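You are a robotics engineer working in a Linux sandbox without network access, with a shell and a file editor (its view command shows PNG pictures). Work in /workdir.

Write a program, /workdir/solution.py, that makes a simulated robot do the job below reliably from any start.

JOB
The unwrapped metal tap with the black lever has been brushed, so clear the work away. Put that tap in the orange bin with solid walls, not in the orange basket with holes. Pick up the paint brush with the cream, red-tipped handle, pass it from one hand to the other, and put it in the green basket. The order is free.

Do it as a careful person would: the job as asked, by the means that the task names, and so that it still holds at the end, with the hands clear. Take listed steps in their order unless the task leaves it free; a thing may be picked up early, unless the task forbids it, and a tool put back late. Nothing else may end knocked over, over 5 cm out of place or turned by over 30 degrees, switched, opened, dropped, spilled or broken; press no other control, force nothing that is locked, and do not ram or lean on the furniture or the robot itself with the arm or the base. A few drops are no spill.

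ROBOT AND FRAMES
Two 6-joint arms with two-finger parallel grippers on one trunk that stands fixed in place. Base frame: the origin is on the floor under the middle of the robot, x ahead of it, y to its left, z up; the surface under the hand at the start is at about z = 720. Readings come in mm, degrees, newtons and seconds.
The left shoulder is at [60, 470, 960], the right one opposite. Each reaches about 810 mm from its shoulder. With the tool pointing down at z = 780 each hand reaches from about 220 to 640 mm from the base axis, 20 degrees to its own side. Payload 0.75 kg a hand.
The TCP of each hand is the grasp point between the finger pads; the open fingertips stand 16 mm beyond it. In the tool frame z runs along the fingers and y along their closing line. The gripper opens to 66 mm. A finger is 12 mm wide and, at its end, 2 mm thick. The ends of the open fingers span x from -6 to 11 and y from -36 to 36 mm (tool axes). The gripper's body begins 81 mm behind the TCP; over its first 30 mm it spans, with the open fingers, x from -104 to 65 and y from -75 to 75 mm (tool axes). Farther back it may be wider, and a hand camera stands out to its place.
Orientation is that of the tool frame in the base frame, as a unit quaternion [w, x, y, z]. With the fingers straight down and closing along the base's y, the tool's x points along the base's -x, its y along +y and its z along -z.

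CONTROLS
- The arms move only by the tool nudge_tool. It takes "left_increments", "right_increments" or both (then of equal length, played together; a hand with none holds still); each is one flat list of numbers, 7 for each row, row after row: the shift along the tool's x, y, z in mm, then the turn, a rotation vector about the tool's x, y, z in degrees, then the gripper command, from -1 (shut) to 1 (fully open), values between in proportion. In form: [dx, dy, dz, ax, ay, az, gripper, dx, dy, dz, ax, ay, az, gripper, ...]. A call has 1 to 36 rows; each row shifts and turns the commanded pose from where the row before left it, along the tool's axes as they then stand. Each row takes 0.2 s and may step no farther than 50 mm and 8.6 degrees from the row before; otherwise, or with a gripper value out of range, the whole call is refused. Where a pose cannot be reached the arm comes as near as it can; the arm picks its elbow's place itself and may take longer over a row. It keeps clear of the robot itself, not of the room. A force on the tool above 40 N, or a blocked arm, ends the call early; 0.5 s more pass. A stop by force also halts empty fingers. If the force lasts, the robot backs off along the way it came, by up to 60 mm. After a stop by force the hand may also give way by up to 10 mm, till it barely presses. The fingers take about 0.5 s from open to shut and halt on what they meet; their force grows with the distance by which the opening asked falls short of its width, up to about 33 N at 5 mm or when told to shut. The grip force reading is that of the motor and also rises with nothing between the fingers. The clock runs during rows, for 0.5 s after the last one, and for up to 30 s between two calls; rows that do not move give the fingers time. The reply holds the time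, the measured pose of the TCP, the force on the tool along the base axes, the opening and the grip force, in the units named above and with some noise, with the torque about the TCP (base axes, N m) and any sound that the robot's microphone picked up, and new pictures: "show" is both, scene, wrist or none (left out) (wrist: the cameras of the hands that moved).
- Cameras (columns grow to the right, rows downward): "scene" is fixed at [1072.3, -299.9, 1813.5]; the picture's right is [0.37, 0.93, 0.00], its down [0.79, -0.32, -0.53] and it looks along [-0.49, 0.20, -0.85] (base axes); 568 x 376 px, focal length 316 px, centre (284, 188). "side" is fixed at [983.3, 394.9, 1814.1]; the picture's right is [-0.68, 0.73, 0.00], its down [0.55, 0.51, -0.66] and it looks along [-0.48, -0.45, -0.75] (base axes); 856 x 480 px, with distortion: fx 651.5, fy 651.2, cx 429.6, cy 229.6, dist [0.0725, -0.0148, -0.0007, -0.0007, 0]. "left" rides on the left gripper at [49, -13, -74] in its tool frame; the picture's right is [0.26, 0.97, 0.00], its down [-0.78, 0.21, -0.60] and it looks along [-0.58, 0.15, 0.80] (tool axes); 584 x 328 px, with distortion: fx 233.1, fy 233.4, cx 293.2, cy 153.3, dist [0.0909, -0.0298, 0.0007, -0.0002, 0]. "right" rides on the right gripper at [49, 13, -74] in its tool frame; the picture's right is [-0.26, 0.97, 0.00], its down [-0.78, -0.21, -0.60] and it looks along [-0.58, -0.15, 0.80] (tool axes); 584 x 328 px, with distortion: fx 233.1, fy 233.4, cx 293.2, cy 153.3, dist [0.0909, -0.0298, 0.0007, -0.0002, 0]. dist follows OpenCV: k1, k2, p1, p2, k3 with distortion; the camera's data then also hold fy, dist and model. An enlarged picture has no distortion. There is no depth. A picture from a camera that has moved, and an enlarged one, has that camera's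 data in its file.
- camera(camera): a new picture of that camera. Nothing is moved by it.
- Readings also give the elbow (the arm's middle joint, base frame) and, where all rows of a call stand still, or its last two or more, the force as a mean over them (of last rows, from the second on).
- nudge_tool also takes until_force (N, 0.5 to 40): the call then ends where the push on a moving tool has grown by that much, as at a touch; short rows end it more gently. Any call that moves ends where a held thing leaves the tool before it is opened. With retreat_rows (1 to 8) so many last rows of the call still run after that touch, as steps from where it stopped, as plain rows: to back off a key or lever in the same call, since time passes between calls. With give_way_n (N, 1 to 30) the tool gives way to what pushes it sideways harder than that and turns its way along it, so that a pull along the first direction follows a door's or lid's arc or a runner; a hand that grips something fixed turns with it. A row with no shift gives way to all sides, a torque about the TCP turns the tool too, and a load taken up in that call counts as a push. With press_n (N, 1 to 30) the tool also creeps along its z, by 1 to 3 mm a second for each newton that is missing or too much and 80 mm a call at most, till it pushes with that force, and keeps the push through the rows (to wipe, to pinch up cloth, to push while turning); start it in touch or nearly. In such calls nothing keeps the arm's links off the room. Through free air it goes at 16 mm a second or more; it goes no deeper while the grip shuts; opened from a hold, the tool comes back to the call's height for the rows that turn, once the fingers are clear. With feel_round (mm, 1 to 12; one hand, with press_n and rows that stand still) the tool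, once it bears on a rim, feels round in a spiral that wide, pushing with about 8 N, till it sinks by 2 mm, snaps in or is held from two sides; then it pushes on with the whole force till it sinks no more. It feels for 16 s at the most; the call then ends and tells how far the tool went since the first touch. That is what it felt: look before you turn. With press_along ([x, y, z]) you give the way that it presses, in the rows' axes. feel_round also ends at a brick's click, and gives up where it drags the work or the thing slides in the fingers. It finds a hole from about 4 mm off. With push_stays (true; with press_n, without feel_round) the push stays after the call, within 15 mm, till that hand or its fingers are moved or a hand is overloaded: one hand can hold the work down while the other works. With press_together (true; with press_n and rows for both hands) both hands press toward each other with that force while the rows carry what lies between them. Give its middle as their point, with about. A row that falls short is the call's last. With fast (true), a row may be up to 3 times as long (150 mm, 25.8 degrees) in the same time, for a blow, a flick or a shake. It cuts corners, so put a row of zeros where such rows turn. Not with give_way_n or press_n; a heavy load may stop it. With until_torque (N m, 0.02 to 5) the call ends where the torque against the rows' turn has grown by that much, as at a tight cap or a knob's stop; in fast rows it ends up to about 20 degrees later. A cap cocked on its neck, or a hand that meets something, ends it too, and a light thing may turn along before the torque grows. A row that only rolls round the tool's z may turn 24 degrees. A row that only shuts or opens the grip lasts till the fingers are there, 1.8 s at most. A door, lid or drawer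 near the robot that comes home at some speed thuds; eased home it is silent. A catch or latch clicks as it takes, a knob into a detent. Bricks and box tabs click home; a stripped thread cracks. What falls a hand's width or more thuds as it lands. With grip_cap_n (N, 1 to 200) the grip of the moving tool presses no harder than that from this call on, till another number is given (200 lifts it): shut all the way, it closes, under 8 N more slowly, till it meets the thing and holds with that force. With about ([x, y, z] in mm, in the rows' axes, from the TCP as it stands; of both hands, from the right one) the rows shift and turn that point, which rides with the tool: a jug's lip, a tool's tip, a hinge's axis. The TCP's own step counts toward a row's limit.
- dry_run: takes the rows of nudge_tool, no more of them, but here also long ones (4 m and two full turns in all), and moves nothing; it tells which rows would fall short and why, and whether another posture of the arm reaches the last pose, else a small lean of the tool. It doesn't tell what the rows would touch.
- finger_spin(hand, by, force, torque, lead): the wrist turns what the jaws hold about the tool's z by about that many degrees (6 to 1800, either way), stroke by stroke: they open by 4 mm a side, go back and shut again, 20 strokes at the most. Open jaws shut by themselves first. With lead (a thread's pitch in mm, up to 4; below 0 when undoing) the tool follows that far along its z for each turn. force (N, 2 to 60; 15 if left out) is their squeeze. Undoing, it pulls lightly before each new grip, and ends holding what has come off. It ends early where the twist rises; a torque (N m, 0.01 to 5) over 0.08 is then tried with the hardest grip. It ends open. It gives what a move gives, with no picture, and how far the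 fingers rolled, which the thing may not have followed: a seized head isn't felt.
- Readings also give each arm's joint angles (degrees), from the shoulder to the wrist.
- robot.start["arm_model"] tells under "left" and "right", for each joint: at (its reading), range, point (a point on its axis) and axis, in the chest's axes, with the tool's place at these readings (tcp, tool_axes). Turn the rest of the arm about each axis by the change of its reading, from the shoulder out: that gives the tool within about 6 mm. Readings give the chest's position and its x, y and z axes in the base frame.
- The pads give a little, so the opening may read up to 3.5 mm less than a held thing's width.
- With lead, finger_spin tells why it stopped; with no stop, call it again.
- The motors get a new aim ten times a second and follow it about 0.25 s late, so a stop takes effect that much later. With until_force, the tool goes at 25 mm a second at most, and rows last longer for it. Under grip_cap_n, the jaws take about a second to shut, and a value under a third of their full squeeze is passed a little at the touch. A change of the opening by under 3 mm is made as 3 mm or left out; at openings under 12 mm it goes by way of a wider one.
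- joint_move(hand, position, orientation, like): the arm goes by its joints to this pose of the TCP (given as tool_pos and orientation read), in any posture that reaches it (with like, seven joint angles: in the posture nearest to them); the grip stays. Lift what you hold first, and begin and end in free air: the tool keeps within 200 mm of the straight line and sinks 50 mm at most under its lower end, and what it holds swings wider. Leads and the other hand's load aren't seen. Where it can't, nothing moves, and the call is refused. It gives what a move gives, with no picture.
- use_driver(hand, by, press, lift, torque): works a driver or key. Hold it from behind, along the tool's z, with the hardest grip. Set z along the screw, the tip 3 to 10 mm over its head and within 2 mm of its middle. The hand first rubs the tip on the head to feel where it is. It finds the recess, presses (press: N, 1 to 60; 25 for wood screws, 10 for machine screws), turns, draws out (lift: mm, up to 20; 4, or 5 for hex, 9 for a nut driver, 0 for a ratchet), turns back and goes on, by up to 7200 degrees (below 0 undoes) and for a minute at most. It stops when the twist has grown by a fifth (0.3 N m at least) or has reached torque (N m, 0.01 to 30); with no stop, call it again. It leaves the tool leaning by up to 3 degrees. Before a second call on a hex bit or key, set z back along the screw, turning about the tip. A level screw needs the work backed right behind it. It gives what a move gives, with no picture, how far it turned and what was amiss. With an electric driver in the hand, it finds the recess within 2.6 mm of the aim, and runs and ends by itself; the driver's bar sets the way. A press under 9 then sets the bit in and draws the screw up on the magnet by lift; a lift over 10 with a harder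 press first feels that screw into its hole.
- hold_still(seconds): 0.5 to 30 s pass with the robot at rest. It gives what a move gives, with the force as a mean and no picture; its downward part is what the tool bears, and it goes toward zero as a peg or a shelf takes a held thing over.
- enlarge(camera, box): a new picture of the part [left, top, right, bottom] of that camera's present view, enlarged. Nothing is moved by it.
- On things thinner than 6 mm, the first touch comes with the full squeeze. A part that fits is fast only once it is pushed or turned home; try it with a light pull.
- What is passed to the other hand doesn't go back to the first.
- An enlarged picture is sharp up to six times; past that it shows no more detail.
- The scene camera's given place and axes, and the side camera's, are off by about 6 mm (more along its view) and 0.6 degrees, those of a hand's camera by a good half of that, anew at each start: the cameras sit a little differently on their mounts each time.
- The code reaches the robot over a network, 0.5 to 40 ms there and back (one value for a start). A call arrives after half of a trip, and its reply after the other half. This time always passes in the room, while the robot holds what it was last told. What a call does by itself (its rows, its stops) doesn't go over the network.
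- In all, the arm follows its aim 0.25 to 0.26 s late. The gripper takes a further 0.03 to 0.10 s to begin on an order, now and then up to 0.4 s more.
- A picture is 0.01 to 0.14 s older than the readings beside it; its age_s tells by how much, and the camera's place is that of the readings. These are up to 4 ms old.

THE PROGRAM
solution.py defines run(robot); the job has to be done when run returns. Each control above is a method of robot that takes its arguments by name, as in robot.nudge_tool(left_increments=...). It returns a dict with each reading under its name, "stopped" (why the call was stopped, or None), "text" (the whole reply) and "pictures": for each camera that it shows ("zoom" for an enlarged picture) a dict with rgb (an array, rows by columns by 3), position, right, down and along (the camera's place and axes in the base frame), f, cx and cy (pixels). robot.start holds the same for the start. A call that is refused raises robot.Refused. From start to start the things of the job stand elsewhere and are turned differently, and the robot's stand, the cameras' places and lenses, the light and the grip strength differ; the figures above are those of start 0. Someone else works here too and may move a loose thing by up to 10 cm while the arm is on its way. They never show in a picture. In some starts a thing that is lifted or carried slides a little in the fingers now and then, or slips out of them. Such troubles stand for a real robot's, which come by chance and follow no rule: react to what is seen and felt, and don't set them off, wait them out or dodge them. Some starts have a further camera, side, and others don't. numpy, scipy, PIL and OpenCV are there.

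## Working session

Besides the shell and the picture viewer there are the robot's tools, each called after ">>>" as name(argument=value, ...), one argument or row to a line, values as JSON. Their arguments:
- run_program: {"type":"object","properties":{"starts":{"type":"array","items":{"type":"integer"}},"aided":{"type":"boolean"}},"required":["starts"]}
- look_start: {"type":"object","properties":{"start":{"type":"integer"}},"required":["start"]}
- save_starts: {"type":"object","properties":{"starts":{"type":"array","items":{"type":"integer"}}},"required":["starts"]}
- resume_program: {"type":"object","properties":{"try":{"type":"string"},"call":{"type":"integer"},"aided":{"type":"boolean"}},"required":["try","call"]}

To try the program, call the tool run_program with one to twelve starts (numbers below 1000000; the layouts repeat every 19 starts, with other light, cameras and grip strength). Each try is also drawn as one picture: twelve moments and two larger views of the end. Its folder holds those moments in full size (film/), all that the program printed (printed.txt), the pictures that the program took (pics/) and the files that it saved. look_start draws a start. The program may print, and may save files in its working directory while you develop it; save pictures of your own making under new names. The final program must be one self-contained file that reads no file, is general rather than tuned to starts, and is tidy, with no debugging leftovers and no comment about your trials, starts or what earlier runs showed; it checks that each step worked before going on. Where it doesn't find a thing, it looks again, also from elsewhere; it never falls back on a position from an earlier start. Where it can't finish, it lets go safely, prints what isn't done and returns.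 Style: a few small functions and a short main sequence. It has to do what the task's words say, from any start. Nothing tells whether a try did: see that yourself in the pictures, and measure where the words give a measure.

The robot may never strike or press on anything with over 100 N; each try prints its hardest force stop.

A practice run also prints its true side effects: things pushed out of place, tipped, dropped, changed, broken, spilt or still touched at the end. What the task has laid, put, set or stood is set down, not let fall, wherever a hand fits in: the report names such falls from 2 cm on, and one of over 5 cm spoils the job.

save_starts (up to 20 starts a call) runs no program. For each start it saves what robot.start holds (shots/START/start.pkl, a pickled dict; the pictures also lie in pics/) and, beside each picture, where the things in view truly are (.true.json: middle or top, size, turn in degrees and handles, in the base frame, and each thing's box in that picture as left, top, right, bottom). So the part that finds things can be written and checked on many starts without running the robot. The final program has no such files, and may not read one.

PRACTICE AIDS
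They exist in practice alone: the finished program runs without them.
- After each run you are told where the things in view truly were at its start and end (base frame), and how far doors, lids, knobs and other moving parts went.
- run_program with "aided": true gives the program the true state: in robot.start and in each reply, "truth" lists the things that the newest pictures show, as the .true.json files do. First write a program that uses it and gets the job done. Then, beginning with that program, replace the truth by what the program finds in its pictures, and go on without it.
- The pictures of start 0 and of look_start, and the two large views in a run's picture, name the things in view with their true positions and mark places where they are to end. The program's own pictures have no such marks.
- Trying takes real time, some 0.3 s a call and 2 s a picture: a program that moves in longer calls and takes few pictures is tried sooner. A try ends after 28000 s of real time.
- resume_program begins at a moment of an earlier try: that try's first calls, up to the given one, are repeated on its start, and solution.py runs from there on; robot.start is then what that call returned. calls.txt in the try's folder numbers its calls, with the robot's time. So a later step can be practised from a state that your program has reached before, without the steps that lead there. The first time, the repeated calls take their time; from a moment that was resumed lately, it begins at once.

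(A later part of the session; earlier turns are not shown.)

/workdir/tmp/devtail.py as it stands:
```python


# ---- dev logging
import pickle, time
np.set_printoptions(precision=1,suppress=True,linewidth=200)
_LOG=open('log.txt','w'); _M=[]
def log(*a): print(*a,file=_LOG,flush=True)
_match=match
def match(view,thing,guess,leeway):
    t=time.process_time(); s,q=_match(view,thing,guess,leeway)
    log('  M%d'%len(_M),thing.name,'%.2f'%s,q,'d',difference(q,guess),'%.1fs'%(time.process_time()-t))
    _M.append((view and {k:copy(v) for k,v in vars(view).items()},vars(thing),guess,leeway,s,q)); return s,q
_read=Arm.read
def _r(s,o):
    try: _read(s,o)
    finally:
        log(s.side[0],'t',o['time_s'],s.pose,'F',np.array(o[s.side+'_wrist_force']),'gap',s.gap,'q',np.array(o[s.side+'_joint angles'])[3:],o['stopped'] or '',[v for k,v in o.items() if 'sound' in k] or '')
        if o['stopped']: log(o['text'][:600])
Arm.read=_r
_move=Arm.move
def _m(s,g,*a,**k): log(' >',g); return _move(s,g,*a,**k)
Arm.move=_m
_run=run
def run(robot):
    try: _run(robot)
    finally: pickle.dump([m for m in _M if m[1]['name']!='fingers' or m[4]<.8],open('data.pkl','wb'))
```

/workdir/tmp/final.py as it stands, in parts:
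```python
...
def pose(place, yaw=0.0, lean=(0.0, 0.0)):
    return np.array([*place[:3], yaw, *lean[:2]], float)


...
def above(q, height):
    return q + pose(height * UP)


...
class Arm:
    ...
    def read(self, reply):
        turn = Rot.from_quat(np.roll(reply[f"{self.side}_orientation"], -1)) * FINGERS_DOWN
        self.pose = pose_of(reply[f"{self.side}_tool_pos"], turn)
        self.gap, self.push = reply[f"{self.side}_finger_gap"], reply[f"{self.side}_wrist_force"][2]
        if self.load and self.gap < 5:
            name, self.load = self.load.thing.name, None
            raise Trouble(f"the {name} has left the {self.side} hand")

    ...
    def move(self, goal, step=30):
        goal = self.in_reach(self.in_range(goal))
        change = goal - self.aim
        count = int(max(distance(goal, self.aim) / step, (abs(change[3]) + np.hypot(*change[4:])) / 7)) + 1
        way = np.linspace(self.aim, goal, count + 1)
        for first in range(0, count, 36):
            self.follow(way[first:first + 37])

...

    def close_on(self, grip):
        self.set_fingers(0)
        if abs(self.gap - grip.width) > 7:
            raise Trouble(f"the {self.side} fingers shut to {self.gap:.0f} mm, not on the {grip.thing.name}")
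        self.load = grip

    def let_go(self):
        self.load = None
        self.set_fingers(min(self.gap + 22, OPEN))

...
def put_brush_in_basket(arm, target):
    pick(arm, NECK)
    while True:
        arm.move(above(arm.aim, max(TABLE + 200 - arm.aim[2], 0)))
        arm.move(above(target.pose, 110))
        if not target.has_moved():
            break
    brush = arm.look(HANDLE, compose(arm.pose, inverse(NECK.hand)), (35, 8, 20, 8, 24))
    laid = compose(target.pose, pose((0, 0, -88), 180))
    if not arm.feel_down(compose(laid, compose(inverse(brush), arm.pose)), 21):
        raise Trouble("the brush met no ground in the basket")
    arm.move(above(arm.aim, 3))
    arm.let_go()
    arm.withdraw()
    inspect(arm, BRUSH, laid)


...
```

>>> run_program(
  starts=[57,58],
)

```text
start 57: the program ran to its end; ended at 167 s after 135 calls; force stops 0; side effects: none; picture: runs/008_start57/film.png
truly, at the start (base frame, mm): black-lever tap middle [446.0, -266.0, 733.0], turned 125.0 degrees; parts bin middle [773.0, -335.0, 887.0], turned -93.0 degrees; paint brush middle [377.0, -82.0, 726.0], turned -171.0 degrees; plastic basket middle [348.0, 247.0, 769.0], turned 179.0 degrees; black-lever tap handle middle [401.0, -276.0, 729.0], turned to 0.0 degrees (shut 0.0, open 90.0)
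truly, at the end (base frame, mm): black-lever tap middle [740.0, -329.0, 852.0], turned 3.0 degrees; parts bin middle [775.0, -335.0, 887.0], turned -93.0 degrees; paint brush middle [357.0, 254.0, 729.0], turned 90.0 degrees; plastic basket middle [359.0, 246.0, 769.0], turned 179.0 degrees; ball valve middle [388.0, -460.0, 738.0], turned -90.0 degrees; ball valve handle middle [418.0, -460.0, 730.0], turned to 0.0 degrees (shut 0.0, open 90.0); hinge leaf middle [681.0, -312.0, 840.0], turned to -0.0 degrees (shut 0.0, open 175.0); small bag of hinges middle [698.0, -325.0, 833.0]; butt hinge middle [702.0, -313.0, 840.0], turned -94.0 degrees; tap flange middle [701.0, -364.0, 825.0], turned -88.0 degrees; butt hinge middle [702.0, -313.0, 836.0], turned -93.0 degrees; butt hinge middle [705.0, -313.0, 831.0], turned -93.0 degrees
truly, parts that move: black-lever tap handle turns from 0 (shut) to 90 (open) degrees: 0 at the start, 0 to 0 on the way, 0 at the end; ball valve handle turns from 0 (shut) to 90 (open) degrees: 0 at the start, 0 to 0 on the way, 0 at the end; hinge leaf turns from 0 (shut) to 175 (open) degrees: -0 at the start, -0 to -0 on the way, -0 at the end; hinge leaf turns from 0 (shut) to 175 (open) degrees: -0 at the start, -0 to -0 on the way, -0 at the end; hinge leaf turns from 0 (shut) to 175 (open) degrees: 0 at the start, 0 to 0 on the way, 0 at the end; long-lever tap handle turns from 0 (shut) to 90 (open) degrees: 0 at the start, 0 to 0.1 on the way, 0.1 at the end; hinge leaf turns from 0 (shut) to 175 (open) degrees: -0 at the start, -0 to -0 on the way, -0 at the end; hinge leaf turns from 0 (shut) to 175 (open) degrees: 0.3 at the start, 0.3 to 0.3 on the way, 0.3 at the end

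start 58: the program ran to its end; ended at 158 s after 117 calls; force stops 0; side effects: none; picture: runs/008_start58/film.png
truly, at the start (base frame, mm): black-lever tap middle [433.0, -318.0, 733.0], turned -179.0 degrees; parts bin middle [773.0, -335.0, 887.0], turned -93.0 degrees; paint brush middle [423.0, -153.0, 726.0], turned 169.0 degrees; plastic basket middle [365.0, 330.0, 769.0], turned 2.0 degrees
truly, at the end (base frame, mm): black-lever tap middle [733.0, -328.0, 853.0], turned 4.0 degrees; parts bin middle [774.0, -335.0, 887.0], turned -93.0 degrees; paint brush middle [357.0, 342.0, 729.0], turned 89.0 degrees; plastic basket middle [359.0, 330.0, 769.0], turned 2.0 degrees; ball valve middle [388.0, -460.0, 738.0], turned -90.0 degrees; ball valve handle middle [418.0, -460.0, 730.0], turned to 0.0 degrees (shut 0.0, open 90.0); hinge leaf middle [679.0, -313.0, 837.0], turned to -0.0 degrees (shut 0.0, open 175.0); tap flange middle [696.0, -366.0, 826.0], turned -88.0 degrees; butt hinge middle [700.0, -314.0, 840.0], turned -93.0 degrees; small bag of hinges middle [698.0, -325.0, 832.0]
truly, parts that move: black-lever tap handle turns from 0 (shut) to 90 (open) degrees: 0 at the start, 0 to 0 on the way, 0 at the end; ball valve handle turns from 0 (shut) to 90 (open) degrees: 0 at the start, 0 to 0 on the way, 0 at the end; hinge leaf turns from 0 (shut) to 175 (open) degrees: -0 at the start, -0 to -0 on the way, -0 at the end; long-lever tap handle turns from 0 (shut) to 90 (open) degrees: 0 at the start, 0 to 0.1 on the way, 0.1 at the end; hinge leaf turns from 0 (shut) to 175 (open) degrees: -0 at the start, -0 to -0 on the way, -0 at the end; hinge leaf turns from 0 (shut) to 175 (open) degrees: 0 at the start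, 0 to 0 on the way, 0 at the end; valve box lid turns from 0 (shut) to 170 (open) degrees: -0 at the start, -0 to -0 on the way, -0 at the end
```

```bash
cd /workdir; sed -E 's/ +/ /g; s/\[ /[/g' runs/008_start57/log.txt | grep -v fingers | cut -c1-130 | awk '{ if ($2=="t") {sub(/ q .*/,""); } print }' | awk 'NR>40' | grep -v '^ >' | awk '!(prev==$4$5$6) {print} {prev=$4$5$6}' | sed -n '12,200p'
```

```text
r t 47.5 [701.9 -331.4 875.9 -2.9 25.2 -1.2] F [4.1 2.1 5.1] gap 25.1
r t 48.2 [701.7 -331.4 873.4 -2.8 25. -1.2] F [4.9 2.4 4.8] gap 25.1
r t 48.9 [701.8 -331.2 870.4 -2.8 25. -1.2] F [4.9 2. 4.8] gap 25.1
r t 49.6 [701.8 -331.4 867.6 -2.8 25.2 -1.2] F [5.1 1.1 4.8] gap 25.1
r t 50.3 [702. -331.3 864.3 -2.8 25.2 -1.2] F [5.8 2. 3.9] gap 25.1
r t 51.0 [702.1 -331.3 861.3 -2.8 25.2 -1.2] F [6.2 1.4 5.2] gap 25.1
r t 51.7 [701.4 -331.5 857. -2.9 25.1 -1.3] F [9.5 2.8 5.5] gap 25.1
r t 52.5 [702.1 -331.3 857.1 -2.8 25.4 -1.2] F [5.5 0.9 4.8] gap 25.1
r t 53.2 [703.1 -331.2 856.8 -2.8 25.8 -1.1] F [12.7 3.6 7.6] gap 25.1
r t 53.9 [703.7 -331.2 855.6 -2.8 26. -1.1] F [11. 3.7 5. ] gap 25.1
r t 54.6 [704.4 -331.4 855.4 -3.1 26.2 -1.2] F [-1. 0.6 13.4] gap 25.1
r t 55.3 [704.7 -331.8 855.3 -3.2 26.2 -1.1] F [-13.3 -3.7 4.2] gap 25.1
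r t 57.0 [704.5 -331.5 854.6 -3.3 26.2 -0.9] F [-3.5 -1. -1.4] gap 46.9
r t 59.0 [703.1 -333.5 949.2 -3.1 27.4 -1.1] F [3.7 0.5 -7.3] gap 47.1
r t 60.9 [702.3 -333.4 948.2 -2.9 27. -1. ] F [-16.8 -3.1 -4.1] gap 66.0
r t 62.0 [625.5 -308.4 968. -2.6 9.5 -0.8] F [-0.7 -1.3 -7.6] gap 66.0
r t 63.0 [624.5 -308.2 968.4 -2.8 9.2 -0.8] F [-3.6 -0.8 -8.2] gap 66.0
 M12 tap 0.39 [737.3 -319.6 844.5 7.9 6.1 -4.9] d [5.4 13.5 -7.1 11.2 6.1 -4.9] 1.1s
r t 66.6 [334.7 -379.1 1072.7 -0.2 -1. -0.6] F [13.5 3.5 4.7] gap 66.0
 M13 green basket 1.44 [350.7 226.6 831.6 -90.7 0. 0.4] d [-49.3 -63.4 12.6 -0.7 0. 0.4] 1.0s
l t 70.8 [332. 377.2 1055.5 -90.2 -1.4 0.4] F [10.4 -3.3 5.7] gap 66.0
l t 71.8 [332.4 377.4 1055.3 -90.3 -1.3 0.5] F [11.2 -2.1 6.6] gap 66.0
 M15 green basket 1.22 [354.4 257.3 825.6 -91.5 -0.2 3.3] d [3.7 30.7 -5.9 -0.9 -0.2 3.3] 1.0s
 M16 green basket 1.53 [351. 225.6 832.8 -90.8 0. 0.5] d [-4.1 -18.6 -0.2 0.8 0. 0.5] 0.7s
l t 75.8 [331.1 379.5 1068.3 -0.2 -1.8 0.8] F [1.3 0.1 -8.1] gap 66.0
 M17 brush 1.29 [375.1 -82.7 711. -169.3 -3.1 -4.8] d [-29.9 17.3 -15. -169.3 -3.1 -4.8] 0.9s
r t 79.9 [290.6 -81.5 871.5 10.7 -0.5 -1. ] F [-8. -13. 1.2] gap 66.0
r t 80.9 [290.8 -80.6 870.6 10.6 -0.6 -0.9] F [-6.7 -13.6 1.7] gap 66.0
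 M19 brush 1.22 [382.9 -88.7 711. -170.5 1. 2.9] d [7.8 -6. 0. -1.1 1. 2.9] 0.5s
r t 83.2 [330.7 -105.8 770.7 9.6 -0.3 -0.4] F [-0.1 0.2 5.5] gap 66.0
r t 84.2 [331.1 -106.3 770.1 9.5 -0.2 -0.6] F [0. -0.7 5.6] gap 66.0
 M21 brush 1.21 [383. -86.2 722.7 -171.4 -1. -4. ] d [2.8 10.6 12.6 -1. -1. -4. ] 0.6s
r t 85.9 [334.4 -94.7 781.5 8.6 -0.5 -0.6] F [-9.3 -13.7 2.5] gap 66.0
r t 87.0 [334.5 -94. 781.9 8.6 -0.5 -0.6] F [-9.1 -14.4 2.5] gap 66.0
 M23 brush 1.15 [382.3 -86.7 721.8 -171.1 -1.8 4.2] d [-1.5 -3.7 -3.4 0.3 -1.8 4.2] 0.5s
r t 88.7 [335.2 -98.4 765.7 8.5 -0.3 -0.4] F [1.9 2.9 5.7] gap 58.0
r t 89.5 [336.4 -98.6 752.8 9.2 -0. 0.1] F [2.2 3.1 5.7] gap 58.0
r t 90.2 [336.2 -99. 742.9 9.2 -0.1 0.1] F [0. 1.6 5.6] gap 58.0
r t 90.9 [336. -99.5 738.8 9.2 -0.1 -0. ] F [-1.4 0. 5.8] gap 58.0
r t 91.6 [335.9 -99.6 737.3 9.4 -0.1 -0. ] F [-2.9 -2. 7.9] gap 57.8
r t 92.3 [336. -99.4 737.2 9.5 -0.1 0.1] F [-4.2 -5.3 13.4] gap 57.6
r t 93.0 [336.1 -99.4 737.2 9.5 -0.1 0.1] F [-4.1 -4.7 9.7] gap 57.6
r t 94.3 [336.2 -99. 737.4 9.1 0.2 -0.1] F [-6.7 -8.7 7.3] gap 34.2
r t 96.2 [332.4 -106.5 804.7 9.1 -1.4 -2.1] F [-0.6 -0.4 -9.3] gap 34.0
r t 99.1 [395.2 -124.3 852. 90. -1.5 -1.7] F [-6. -5.4 -5.7] gap 34.0
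r t 102.2 [397.5 -91.3 904.2 89.5 -0.1 88.8] F [-7.3 -4.4 6.4] gap 34.0
r t 103.3 [397.7 -91.3 904.4 89.3 -0. 89.1] F [-8.2 -4.6 7.3] gap 34.0
 M25 brush 1.28 [401.2 -62.1 960.2 -87.7 -2.5 88.7] d [3.2 18.2 8.2 2.7 -2.4 -0.1] 0.5s
l t 107.4 [399.6 132.6 1003.4 -89.4 -0.5 0.6] F [-13.9 14.2 -7.2] gap 66.0
l t 110.7 [397.3 44.6 940.6 -88.2 2.9 -90. ] F [-5.2 3.3 5.7] gap 66.0
l t 111.7 [397.7 44.4 940.7 -87.9 3.2 -90.3] F [-5.2 3.6 5.8] gap 66.0
 M27 brush 1.09 [376.9 -74.6 930. 84.9 -7. -88.7] d [-24.2 -12.5 -30.1 -6.1 -9.6 2.5] 0.5s
l t 114.3 [379.9 -28.2 939.1 -95.5 -7.5 -89.1] F [-10.9 10.7 5.1] gap 66.0
l t 115.4 [379.9 -28.7 939. -95.6 -7.6 -89. ] F [-10.9 10.1 4.5] gap 66.0
 M29 brush 1.35 [375.6 -76.7 933.2 85.8 -5.2 -93. ] d [-1.3 -2.1 3.1 0.9 1.8 -4.3] 0.6s
l t 117.5 [375.6 -69.8 939.7 -94.1 -5.1 -92.4] F [-10. 12. 5.] gap 66.0
l t 118.5 [375.8 -70.4 939.8 -94. -4.9 -92.5] F [-9.5 13. 5.4] gap 66.0
 M31 brush 1.34 [378.7 -86.3 938.3 87.9 -1.9 -94.1] d [3.1 -9.5 5.2 2.1 3.3 -1.1] 0.5s
l t 120.2 [379.2 -79.7 946.7 -92.5 -2.7 -94.1] F [-10.1 12.2 4.8] gap 66.0
l t 121.2 [379.7 -80. 946.5 -92.3 -2.4 -93.9] F [-8. 11.9 4.7] gap 66.0
 M33 brush 1.31 [378.2 -85.3 935.8 86.4 -4.7 -94. ] d [-0.5 0.9 -2.5 -1.5 -2.8 0. ] 0.5s
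l t 123.6 [377.6 -81.2 946.4 -92.4 -2.6 -94. ] F [-10.3 11.5 4.6] gap 15.4
r t 124.9 [398.5 -91.6 903.9 89.1 0.2 89.3] F [-3.5 -2.9 4. ] gap 56.1
r t 126.2 [398.9 -159.5 892.7 87.7 0.3 88.8] F [10.5 4.7 -11.5] gap 56.1
r t 127.7 [399.3 -159.8 973.9 88.3 -0.2 89.2] F [9.5 2.4 -10.3] gap 56.1
r t 129.0 [398.6 -160.2 973.2 88.4 -0.5 89. ] F [2.5 1.7 -8.4] gap 66.0
l t 130.3 [380.7 -13.8 921.9 -90.4 -1.5 -92.9] F [10.6 -10.7 -4.7] gap 15.4
l t 131.4 [380.5 -14.2 962.4 -91.1 -2.1 -93.2] F [8.3 -7.3 -10.2] gap 15.4
r t 134.2 [331.1 -379.3 1068. 0.1 -1.9 -0.6] F [2.5 -0.6 -8.9] gap 66.0
l t 134.9 [380.5 -14.2 962.3 -90.8 -1.9 -93.3] F [8.5 -6.9 -10.2] gap 15.4
l t 138.2 [353.2 246.2 928.9 -91.5 -1.5 0.9] F [0.5 1. -8. ] gap 15.4
 M34 green basket 1.34 [351.2 226. 833. -90.9 -0.2 0.6] d [0.2 0.4 0.2 -0.2 -0.3 0.2] 0.8s
l t 140.7 [353.4 246.7 929. -91.6 -1.5 1.2] F [0.3 0.8 -7.7] gap 15.4
 M37 brush 1.31 [354.5 254.2 921.6 88.9 2.3 0.9] d [1.4 -1.1 2.5 0.3 3.9 -0. ] 0.6s
l t 143.9 [353.6 237.8 796.3 -92.2 -3.9 0.9] F [2.4 -2.4 5.3] gap 15.4
l t 144.6 [353.8 236.4 783.6 -91.9 -4.1 0.1] F [1.6 -1.8 5.2] gap 15.4
l t 145.3 [354.5 236.9 774. -92. -3.9 0.2] F [2.9 -1.9 5.9] gap 15.4
l t 146.0 [354.5 236.8 770.3 -92. -3.9 0.4] F [1. -1.2 5.9] gap 15.4
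l t 146.7 [354.4 237.2 768.1 -92. -3.9 0.4] F [0.9 0. 5.5] gap 15.4
l t 147.4 [354.5 237.3 764.3 -92. -3.9 0.4] F [1.1 -0.7 5.8] gap 15.4
l t 148.2 [354.4 237.2 761.6 -92.2 -3.9 0.4] F [0.9 -0.7 5.2] gap 15.4
l t 148.9 [355. 237.1 759. -92.2 -3.9 0.4] F [1.8 -1.2 5.6] gap 15.4
l t 149.6 [354.7 237.3 755.8 -92.2 -3.9 0.4] F [1.1 -1.1 5.6] gap 15.4
l t 150.3 [354.7 237.2 752.6 -92.2 -3.9 0.4] F [0.8 -0.8 5.6] gap 15.4
l t 151.0 [354.8 237.5 749.3 -92.4 -3.9 0.4] F [1.7 -1.4 7. ] gap 15.4
l t 151.7 [354.6 237.6 746. -92.4 -3.8 0.5] F [1.9 -0.5 5.7] gap 15.4
l t 152.4 [354.5 237.7 743.9 -92.4 -3.9 0.4] F [1. -0.9 5. ] gap 15.4
l t 153.2 [354.1 237.7 740.7 -92.4 -3.9 0.4] F [1.4 -0.2 5.3] gap 15.4
l t 153.9 [354. 237.9 738.4 -92.2 -3.9 0.4] F [-1.3 1. 9.4] gap 15.4
l t 154.6 [354.2 237.8 738.3 -92.2 -3.9 0.4] F [-1.4 2.8 16.7] gap 15.4
l t 155.3 [354.1 237.8 738.4 -92.2 -3.9 0.4] F [-2.4 2.3 10.6] gap 15.4
l t 157.3 [354. 237.3 739.5 -92.2 -3.9 0.4] F [2. -1.6 5. ] gap 37.2
l t 160.4 [353. 236.9 971.9 -92.4 -5.3 1.4] F [0.5 -1.3 -7.3] gap 37.4
l t 161.7 [353.1 237.3 973.3 -92.1 -5.3 1.6] F [1.6 -0.6 -8.9] gap 66.0
l t 163.2 [333.2 324.4 902.5 -91.5 -1.7 0.9] F [10.7 -8. -1.4] gap 66.0
l t 164.3 [333.3 325.5 902. -91.4 -1.8 0.8] F [10.9 -7.7 -1.1] gap 66.0
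 M39 brush 1.28 [362.6 250.5 722.9 88.2 -0.5 0. ] d [7.6 6.3 -22.2 -0.3 -0.5 0. ] 0.6s
l t 167.0 [331.3 379.1 1067.5 -0.6 -1.8 0.6] F [1.4 -0.9 -8.1] gap 66.0
```

View /workdir/runs/008_start57/film.png

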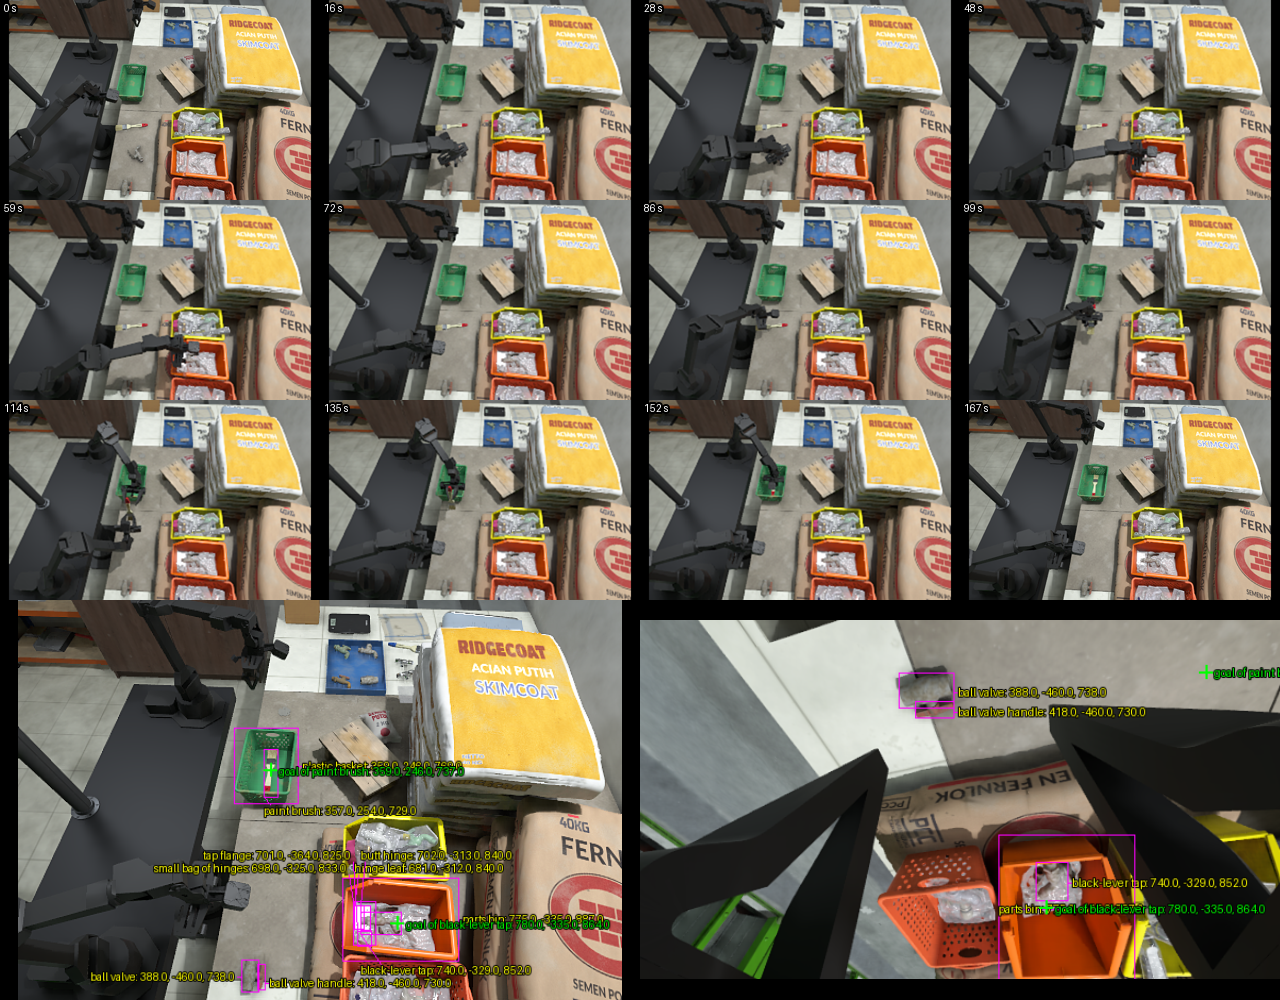

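```bash
cd /workdir/tmp && python - <<'EOF'
s=open('final.py').read()
s=s.replace('''    arm.move(above(arm.aim, 3))
    arm.let_go()''','''    arm.lift_off()
    arm.let_go()''')
s=s.replace('''    def close_on(self, grip):''','''    def lift_off(self):
        """Rise until the fingertips are just free, so that they drag nothing along as they open."""
        ground = self.pose[2]
        for _ in range(10):
            if self.pose[2] < ground + 2.5:
                self.move(above(self.aim, 3))

    def close_on(self, grip):''')
open('final.py','w').write(s)
EOF
cat final.py devtail.py > ../solution.py; grep fingers ../runs/008_start5[78]/log.txt | sed -E 's/ +/ /g; s/.*M([0-9]+) fingers ([0-9.]+).* d /\1 \2 /'
```

```text
1 1.00 [-2.9 2.3 -2.8 0.4 -0.2 -0.4] 0.6s
5 1.32 [-0.1 -4.5 -2.7 0.5 0.5 -0.2] 0.4s
7 1.27 [-0.1 -4.1 -2. 0.5 0.6 -0.1] 0.4s
11 1.16 [-3.1 2.7 -2.3 0.4 -0.3 -0.4] 0.4s
14 0.94 [-0.2 2.4 -2.1 -0.5 0.5 0.4] 0.4s
18 1.35 [-3.6 1.5 -1.8 0.5 -0.4 -0.5] 0.3s
20 1.33 [-3.6 1.6 -2.1 0.5 -0.4 -0.4] 0.4s
22 1.31 [-3.8 1.8 -1.8 0.5 -0.4 -0.5] 0.3s
24 0.88 [ -5.1 -10.6 -8.3 0. 0.7 0. ] 0.4s
26 0.88 [-3.6 5.3 -4.2 -0. 0.2 0.5] 0.3s
28 0.88 [-0.8 -1.6 -2.6 -0. 0.8 0.2] 0.4s
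30 0.91 [-3.4 5.7 -4.7 0.6 0.3 0.3] 0.4s
32 0.87 [-3. 6.2 -4.7 -0.1 0.3 0.3] 0.4s
36 0.77 [-0.9 6.2 8.5 0.5 0.4 0. ] 0.4s
38 1.02 [-0.5 2.2 -2.2 -0.5 0.5 0.2] 0.3s
1 1.07 [-4.4 1.6 -2.4 0.4 -0.4 -0.5] 0.4s
5 1.02 [ 4.7 -1.2 -2.4 0.5 0.3 0.5] 0.4s
7 1.11 [ 4.7 -0.8 -1.8 0.5 0.4 0.5] 0.4s
11 1.10 [-4.3 1.5 -2.6 0.4 -0.3 -0.5] 0.4s
14 1.30 [-1.8 -2.9 -8.9 -0.5 0.5 0. ] 0.3s
16 1.19 [-1.5 -3.3 -9.1 -0.5 0.5 0.1] 0.3s
20 1.30 [-4.3 2.4 -1.8 0.5 -0.5 -0.4] 0.4s
22 1.24 [-4.2 2.1 -1.8 0.5 -0.5 -0.4] 0.4s
24 1.25 [-4.4 2.4 -1.6 0.5 -0.5 -0.4] 0.4s
26 0.68 [-3.9 -9.8 -8.8 0. 0.7 0.2] 0.5s
28 1.04 [-4.4 -1.6 0.7 0.7 0.3 0.1] 0.4s
30 0.93 [-0.7 -9.1 1.7 -0.1 0.7 0.2] 0.4s
32 1.09 [-1.2 -8.8 2.1 -0.1 0.7 0.3] 0.4s
36 0.96 [-2.1 0.2 -1. -0.2 0.3 -0.2] 0.4s
38 1.19 [-1.3 -3.1 -8.4 -0.5 0.5 0.1] 0.3s
```

>>> run_program(
  starts=[59,60,61,62,63,64,65,66],
)

```text
start 59: the program ran to its end; ended at 170 s after 131 calls; force stops 0; side effects: none; picture: runs/009_start59/film.png
truly, at the start (base frame, mm): black-lever tap middle [369.0, -329.0, 733.0], turned 128.0 degrees; parts bin middle [773.0, -335.0, 887.0], turned -93.0 degrees; paint brush middle [418.0, -178.0, 726.0], turned -171.0 degrees; plastic basket middle [376.0, 228.0, 769.0], turned -170.0 degrees; black-lever tap handle middle [324.0, -342.0, 729.0], turned to 0.0 degrees (shut 0.0, open 90.0); ball valve middle [388.0, -460.0, 738.0], turned -90.0 degrees
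truly, at the end (base frame, mm): black-lever tap middle [739.0, -334.0, 853.0], turned 6.0 degrees; parts bin middle [773.0, -335.0, 887.0], turned -93.0 degrees; paint brush middle [356.0, 224.0, 729.0], turned 100.0 degrees; plastic basket middle [376.0, 228.0, 769.0], turned -170.0 degrees; ball valve middle [388.0, -460.0, 738.0], turned -90.0 degrees; ball valve handle middle [418.0, -460.0, 730.0], turned to 0.0 degrees (shut 0.0, open 90.0); hinge leaf middle [680.0, -307.0, 839.0], turned to -0.0 degrees (shut 0.0, open 175.0); tap flange middle [696.0, -358.0, 826.0], turned -88.0 degrees; small bag of hinges middle [697.0, -320.0, 833.0]; butt hinge middle [701.0, -309.0, 840.0], turned -94.0 degrees; butt hinge middle [701.0, -308.0, 836.0], turned -93.0 degrees; butt hinge middle [704.0, -308.0, 831.0], turned -93.0 degrees
truly, parts that move: black-lever tap handle turns from 0 (shut) to 90 (open) degrees: 0 at the start, 0 to 0 on the way, 0 at the end; ball valve handle turns from 0 (shut) to 90 (open) degrees: 0 at the start, 0 to 0 on the way, 0 at the end; hinge leaf turns from 0 (shut) to 175 (open) degrees: -0 at the start, -0 to -0 on the way, -0 at the end; long-lever tap handle turns from 0 (shut) to 90 (open) degrees: 0 at the start, 0 to 0.1 on the way, 0.1 at the end; hinge leaf turns from 0 (shut) to 175 (open) degrees: -0 at the start, -0 to -0 on the way, -0 at the end; hinge leaf turns from 0 (shut) to 175 (open) degrees: 0 at the start, 0 to 0 on the way, 0 at the end; valve box lid turns from 0 (shut) to 170 (open) degrees: -0 at the start, -0 to -0 on the way, -0 at the end

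start 60: the program ran to its end; ended at 173 s after 131 calls; force stops 0; side effects: none; picture: runs/009_start60/film.png
truly, at the start (base frame, mm): black-lever tap middle [467.0, -320.0, 733.0], turned -153.0 degrees; parts bin middle [773.0, -384.0, 887.0], turned -93.0 degrees; paint brush middle [358.0, -146.0, 726.0], turned 44.0 degrees; plastic basket middle [354.0, 178.0, 769.0], turned 3.0 degrees
truly, at the end (base frame, mm): black-lever tap middle [738.0, -381.0, 852.0], turned 3.0 degrees; parts bin middle [774.0, -385.0, 887.0], turned -93.0 degrees; paint brush middle [336.0, 175.0, 729.0], turned 91.0 degrees; plastic basket middle [354.0, 178.0, 769.0], turned 3.0 degrees; ball valve middle [388.0, -510.0, 738.0], turned -90.0 degrees; ball valve handle middle [418.0, -510.0, 730.0], turned to 0.0 degrees (shut 0.0, open 90.0); hinge leaf middle [680.0, -356.0, 838.0], turned to -0.0 degrees (shut 0.0, open 175.0); butt hinge middle [701.0, -357.0, 840.0], turned -93.0 degrees; small bag of hinges middle [698.0, -368.0, 833.0]; sleeved lime-handled tap middle [708.0, -251.0, 887.0], turned 178.0 degrees; butt hinge middle [702.0, -356.0, 836.0], turned -93.0 degrees; soap dish middle [673.0, -182.0, 863.0], turned -87.0 degrees; butt hinge middle [705.0, -357.0, 831.0], turned -93.0 degrees; tap flange middle [701.0, -407.0, 825.0], turned -90.0 degrees; butt hinge middle [707.0, -357.0, 824.0], turned -92.0 degrees
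truly, parts that move: black-lever tap handle turns from 0 (shut) to 90 (open) degrees: 0 at the start, 0 to 0 on the way, 0 at the end; ball valve handle turns from 0 (shut) to 90 (open) degrees: 0 at the start, 0 to 0 on the way, 0 at the end; hinge leaf turns from 0 (shut) to 175 (open) degrees: -0 at the start, -0 to -0 on the way, -0 at the end; long-lever tap handle turns from 0 (shut) to 90 (open) degrees: 0 at the start, 0 to 0.2 on the way, 0.2 at the end; hinge leaf turns from 0 (shut) to 175 (open) degrees: -0 at the start, -0 to -0 on the way, -0 at the end; hinge leaf turns from 0 (shut) to 175 (open) degrees: 0 at the start, 0 to 0 on the way, 0 at the end; valve box lid turns from 0 (shut) to 170 (open) degrees: -0 at the start, -0 to -0 on the way, -0 at the end

start 61: the program ran to its end; ended at 176 s after 136 calls; force stops 0; side effects: none; picture: runs/009_start61/film.png
truly, at the start (base frame, mm): black-lever tap middle [458.0, -342.0, 733.0], turned -140.0 degrees; parts bin middle [773.0, -384.0, 887.0], turned -93.0 degrees; paint brush middle [427.0, -79.0, 726.0], turned 151.0 degrees; plastic basket middle [381.0, 336.0, 769.0], turned 176.0 degrees
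truly, at the end (base frame, mm): black-lever tap middle [736.0, -380.0, 852.0], turned 3.0 degrees; parts bin middle [774.0, -385.0, 887.0], turned -93.0 degrees; paint brush middle [389.0, 328.0, 729.0], turned 82.0 degrees; plastic basket middle [381.0, 336.0, 769.0], turned 176.0 degrees; ball valve middle [388.0, -510.0, 738.0], turned -90.0 degrees; ball valve handle middle [418.0, -510.0, 730.0], turned to 0.0 degrees (shut 0.0, open 90.0); hinge leaf middle [681.0, -362.0, 840.0], turned to -0.0 degrees (shut 0.0, open 175.0); small bag of hinges middle [697.0, -375.0, 834.0]; butt hinge middle [702.0, -363.0, 840.0], turned -93.0 degrees; sleeved lime-handled tap middle [709.0, -251.0, 888.0], turned 178.0 degrees; butt hinge middle [702.0, -363.0, 836.0], turned -93.0 degrees; tap flange middle [697.0, -415.0, 826.0], turned -87.0 degrees; soap dish middle [673.0, -181.0, 863.0], turned -87.0 degrees; butt hinge middle [705.0, -363.0, 831.0], turned -93.0 degrees; butt hinge middle [707.0, -362.0, 824.0], turned -90.0 degrees
truly, parts that move: black-lever tap handle turns from 0 (shut) to 90 (open) degrees: 0 at the start, 0 to 0.2 on the way, 0.2 at the end; ball valve handle turns from 0 (shut) to 90 (open) degrees: 0 at the start, 0 to 0 on the way, 0 at the end; hinge leaf turns from 0 (shut) to 175 (open) degrees: -0 at the start, -0 to -0 on the way, -0 at the end; long-lever tap handle turns from 0 (shut) to 90 (open) degrees: 0 at the start, 0 to 0.5 on the way, 0.5 at the end; hinge leaf turns from 0 (shut) to 175 (open) degrees: -0 at the start, -0 to -0 on the way, -0 at the end; hinge leaf turns from 0 (shut) to 175 (open) degrees: 0 at the start, 0 to 0 on the way, 0 at the end; valve box lid turns from 0 (shut) to 170 (open) degrees: -0 at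 the start, -0 to -0 on the way, -0 at the end

start 62: the program ran to its end; ended at 170 s after 135 calls; force stops 0; side effects: none; picture: runs/009_start62/film.png
truly, at the start (base frame, mm): black-lever tap middle [372.0, -316.0, 733.0], turned 16.0 degrees; parts bin middle [773.0, -334.0, 887.0], turned -93.0 degrees; paint brush middle [419.0, -27.0, 726.0], turned 60.0 degrees; plastic basket middle [391.0, 373.0, 769.0], turned -166.0 degrees; black-lever tap handle middle [377.0, -270.0, 729.0], turned to 0.0 degrees (shut 0.0, open 90.0)
truly, at the end (base frame, mm): black-lever tap middle [739.0, -334.0, 853.0], turned 9.0 degrees; parts bin middle [775.0, -335.0, 887.0], turned -93.0 degrees; paint brush middle [383.0, 385.0, 729.0], turned 106.0 degrees; plastic basket middle [390.0, 373.0, 769.0], turned -166.0 degrees; ball valve middle [388.0, -460.0, 738.0], turned -90.0 degrees; ball valve handle middle [418.0, -460.0, 730.0], turned to 0.0 degrees (shut 0.0, open 90.0)
truly, parts that move: black-lever tap handle turns from 0 (shut) to 90 (open) degrees: 0 at the start, 0 to 0 on the way, 0 at the end; ball valve handle turns from 0 (shut) to 90 (open) degrees: 0 at the start, 0 to 0 on the way, 0 at the end; long-lever tap handle turns from 0 (shut) to 90 (open) degrees: 0 at the start, 0 to 0.2 on the way, 0.2 at the end; hinge leaf turns from 0 (shut) to 175 (open) degrees: -0 at the start, -0 to -0 on the way, -0 at the end; hinge leaf turns from 0 (shut) to 175 (open) degrees: 0.3 at the start, 0.3 to 0.3 on the way, 0.3 at the end; valve box lid turns from 0 (shut) to 170 (open) degrees: -0 at the start, -0 to -0 on the way, -0 at the end

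start 63: the program crashed; ended at 257 s after 235 calls; force stops 0; side effects: brush is still touched; picture: runs/009_start63/film.png
truly, at the start (base frame, mm): black-lever tap middle [459.0, -223.0, 733.0], turned -41.0 degrees; parts bin middle [773.0, -335.0, 887.0], turned -93.0 degrees; paint brush middle [375.0, -78.0, 726.0], turned 30.0 degrees; plastic basket middle [400.0, 252.0, 769.0], turned -2.0 degrees
truly, at the end (base frame, mm): black-lever tap middle [734.0, -333.0, 853.0], turned 3.0 degrees; parts bin middle [774.0, -334.0, 887.0], turned -93.0 degrees; paint brush middle [385.0, 250.0, 747.0], turned 92.0 degrees; plastic basket middle [400.0, 252.0, 769.0], turned -2.0 degrees; wooden footstool middle [708.0, 285.0, 770.0], turned -55.0 degrees; rubber band middle [715.0, 256.0, 821.0]; ball valve middle [388.0, -460.0, 738.0], turned -90.0 degrees; ball valve handle middle [418.0, -460.0, 730.0], turned to 0.0 degrees (shut 0.0, open 90.0); hinge leaf middle [680.0, -314.0, 839.0], turned to -0.0 degrees (shut 0.0, open 175.0); tap flange middle [696.0, -365.0, 826.0], turned -89.0 degrees; small bag of hinges middle [696.0, -326.0, 833.0]; butt hinge middle [701.0, -315.0, 840.0], turned -93.0 degrees; butt hinge middle [702.0, -314.0, 836.0], turned -93.0 degrees; butt hinge middle [705.0, -314.0, 831.0], turned -93.0 degrees
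truly, parts that move: ball valve handle turns from 0 (shut) to 90 (open) degrees: 0 at the start, 0 to 0 on the way, 0 at the end; black-lever tap handle turns from 0 (shut) to 90 (open) degrees: 0 at the start, 0 to 0.9 on the way, 0.9 at the end; hinge leaf turns from 0 (shut) to 175 (open) degrees: -0 at the start, -0 to -0 on the way, -0 at the end; long-lever tap handle turns from 0 (shut) to 90 (open) degrees: 0 at the start, 0 to 0.1 on the way, 0.1 at the end; hinge leaf turns from 0 (shut) to 175 (open) degrees: -0 at the start, -0 to -0 on the way, -0 at the end; hinge leaf turns from 0 (shut) to 175 (open) degrees: 0 at the start, 0 to 0 on the way, 0 at the end; valve box lid turns from 0 (shut) to 170 (open) degrees: -0 at the start, -0 to -0 on the way, -0 at the end
Trouble: the brush met no ground in the basket
Trouble: the brush met no ground in the basket
Trouble: the brush met no ground in the basket
Trouble: the brush met no ground in the basket
Trouble: the brush met no ground in the basket
Trouble: the brush met no ground in the basket
Traceback (most recent call last):
  File "solution.py", line 666, in run
    try: _run(robot)
         ~~~~^^^^^^^
  File "solution.py", line 640, in run
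    attempt([left], put_brush_in_basket, left, basket)
    ~~~~~~~^^^^^^^^^^^^^^^^^^^^^^^^^^^^^^^^^^^^^^^^^^^
  File "solution.py", line 624, in attempt
    raise Trouble(trouble) from None
<run_path>.Trouble: the brush met no ground in the basket

start 64: the program ran to its end; ended at 179 s after 144 calls; force stops 0; side effects: none; picture: runs/009_start64/film.png
truly, at the start (base frame, mm): black-lever tap middle [305.0, -299.0, 734.0], turned 90.0 degrees; parts bin middle [773.0, -335.0, 887.0], turned -93.0 degrees; paint brush middle [427.0, -209.0, 726.0], turned 73.0 degrees; plastic basket middle [390.0, 291.0, 769.0], turned -163.0 degrees; black-lever tap handle middle [262.0, -282.0, 729.0], turned to -0.0 degrees (shut 0.0, open 90.0); ball valve middle [388.0, -460.0, 738.0], turned -90.0 degrees
truly, at the end (base frame, mm): black-lever tap middle [736.0, -332.0, 853.0], turned 9.0 degrees; parts bin middle [773.0, -335.0, 887.0], turned -93.0 degrees; paint brush middle [383.0, 299.0, 729.0], turned 105.0 degrees; plastic basket middle [390.0, 291.0, 769.0], turned -163.0 degrees; ball valve middle [388.0, -460.0, 738.0], turned -90.0 degrees; ball valve handle middle [418.0, -460.0, 730.0], turned to 0.0 degrees (shut 0.0, open 90.0); hinge leaf middle [680.0, -304.0, 838.0], turned to -0.0 degrees (shut 0.0, open 175.0); small bag of hinges middle [697.0, -319.0, 833.0]; tap flange middle [699.0, -359.0, 825.0], turned -88.0 degrees
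truly, parts that move: black-lever tap handle turns from 0 (shut) to 90 (open) degrees: -0 at the start, -0 to -0 on the way, 0 at the end; ball valve handle turns from 0 (shut) to 90 (open) degrees: 0 at the start, 0 to 0 on the way, 0 at the end; hinge leaf turns from 0 (shut) to 175 (open) degrees: -0 at the start, -0 to -0 on the way, -0 at the end; long-lever tap handle turns from 0 (shut) to 90 (open) degrees: 0 at the start, 0 to 0.2 on the way, 0.2 at the end; hinge leaf turns from 0 (shut) to 175 (open) degrees: -0 at the start, -0 to -0 on the way, -0 at the end; hinge leaf turns from 0 (shut) to 175 (open) degrees: 0 at the start, 0 to 0 on the way, 0 at the end; valve box lid turns from 0 (shut) to 170 (open) degrees: -0 at the start, -0 to -0 on the way, -0 at the end

start 65: the program crashed; ended at 784 s after 398 calls; force stops 3, the hardest at 40 N; side effects: none; picture: runs/009_start65/film.png
truly, at the start (base frame, mm): black-lever tap middle [346.0, -336.0, 733.0], turned -146.0 degrees; parts bin middle [773.0, -334.0, 887.0], turned -93.0 degrees; paint brush middle [391.0, -138.0, 726.0], turned 34.0 degrees; plastic basket middle [386.0, 247.0, 769.0], turned -20.0 degrees
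truly, at the end (base frame, mm): black-lever tap middle [736.0, -331.0, 853.0], turned 4.0 degrees; parts bin middle [773.0, -334.0, 887.0], turned -93.0 degrees; paint brush middle [391.0, -138.0, 726.0], turned 34.0 degrees; plastic basket middle [386.0, 247.0, 769.0], turned -20.0 degrees; soap dish middle [674.0, -131.0, 863.0], turned -88.0 degrees; sleeved brass tap middle [706.0, -131.0, 897.0], turned 84.0 degrees; sleeved round-knob tap middle [733.0, -112.0, 934.0], turned -19.0 degrees; sleeved red-dot chrome tap middle [726.0, -134.0, 861.0], turned 93.0 degrees; rubber band middle [715.0, 256.0, 821.0]; sleeved lime-handled tap middle [709.0, -201.0, 888.0], turned 177.0 degrees; wooden footstool middle [708.0, 285.0, 770.0], turned -55.0 degrees
truly, parts that move: black-lever tap handle turns from 0 (shut) to 90 (open) degrees: 0 at the start, 0 to 0 on the way, 0 at the end; ball valve handle turns from 0 (shut) to 90 (open) degrees: 0 at the start, 0 to 0 on the way, 0 at the end; hinge leaf turns from 0 (shut) to 175 (open) degrees: -0 at the start, -0 to -0 on the way, -0 at the end; long-lever tap handle turns from 0 (shut) to 90 (open) degrees: 0 at the start, 0 to 0.4 on the way, 0.4 at the end; valve box lid turns from 0 (shut) to 170 (open) degrees: -0 at the start, -0 to -0 on the way, -0 at the end
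Trouble: the right arm was stopped: stopped in row 2 (right hand): the force on the tool passed its limit at 40 N (the readings are from after the stop); the commanded pose is now the measured one
Trouble: the tap was not found
Trouble: the right arm was stopped: stopped in row 4 (right hand): the force on the tool passed its limit at 40 N (the readings are from after the stop); the commanded pose is now the measured one
Trouble: the tap was not found
Trouble: the tap was not found
Trouble: the right arm was stopped: stopped in row 4 (right hand): the force on the tool passed its limit at 40 N (the readings are from after the stop); the commanded pose is now the measured one
Traceback (most recent call last):
  File "solution.py", line 666, in run
    try: _run(robot)
         ~~~~^^^^^^^
  File "solution.py", line 635, in run
    attempt([right], put_tap_in_bin, right, attempt([right], Container, right, BIN))
    ~~~~~~~^^^^^^^^^^^^^^^^^^^^^^^^^^^^^^^^^^^^^^^^^^^^^^^^^^^^^^^^^^^^^^^^^^^^^^^^^
  File "solution.py", line 624, in attempt
    raise Trouble(trouble) from None
<run_path>.Trouble: the right arm was stopped: stopped in row 4 (right hand): the force on the tool passed its limit at 40 N (the readings are from after the stop); the commanded pose is now the measured one

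start 66: the program ran to its end; ended at 175 s after 136 calls; force stops 0; side effects: none; picture: runs/009_start66/film.png
truly, at the start (base frame, mm): black-lever tap middle [350.0, -346.0, 733.0], turned -137.0 degrees; parts bin middle [773.0, -334.0, 887.0], turned -93.0 degrees; paint brush middle [422.0, -14.0, 726.0], turned -172.0 degrees; plastic basket middle [372.0, 321.0, 769.0], turned -10.0 degrees
truly, at the end (base frame, mm): black-lever tap middle [734.0, -330.0, 853.0], turned 8.0 degrees; parts bin middle [773.0, -334.0, 887.0], turned -93.0 degrees; paint brush middle [391.0, 328.0, 729.0], turned 82.0 degrees; plastic basket middle [371.0, 321.0, 769.0], turned -10.0 degrees; ball valve middle [388.0, -460.0, 738.0], turned -90.0 degrees; ball valve handle middle [418.0, -460.0, 730.0], turned to 0.0 degrees (shut 0.0, open 90.0); hinge leaf middle [680.0, -312.0, 839.0], turned to -0.0 degrees (shut 0.0, open 175.0); small bag of hinges middle [696.0, -326.0, 834.0]; tap flange middle [696.0, -366.0, 826.0], turned -88.0 degrees; butt hinge middle [701.0, -314.0, 840.0], turned -94.0 degrees; butt hinge middle [702.0, -313.0, 836.0], turned -92.0 degrees; butt hinge middle [705.0, -313.0, 831.0], turned -92.0 degrees
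truly, parts that move: black-lever tap handle turns from 0 (shut) to 90 (open) degrees: 0 at the start, 0 to 0 on the way, 0 at the end; ball valve handle turns from 0 (shut) to 90 (open) degrees: 0 at the start, 0 to 0 on the way, 0 at the end; hinge leaf turns from 0 (shut) to 175 (open) degrees: -0 at the start, -0 to -0 on the way, -0 at the end; long-lever tap handle turns from 0 (shut) to 90 (open) degrees: 0 at the start, 0 to 0.2 on the way, 0.2 at the end; hinge leaf turns from 0 (shut) to 175 (open) degrees: -0 at the start, -0 to -0 on the way, -0 at the end; hinge leaf turns from 0 (shut) to 175 (open) degrees: 0 at the start, 0 to 0 on the way, 0 at the end; valve box lid turns from 0 (shut) to 170 (open) degrees: -0 at the start, -0 to -0 on the way, -0 at the end
```

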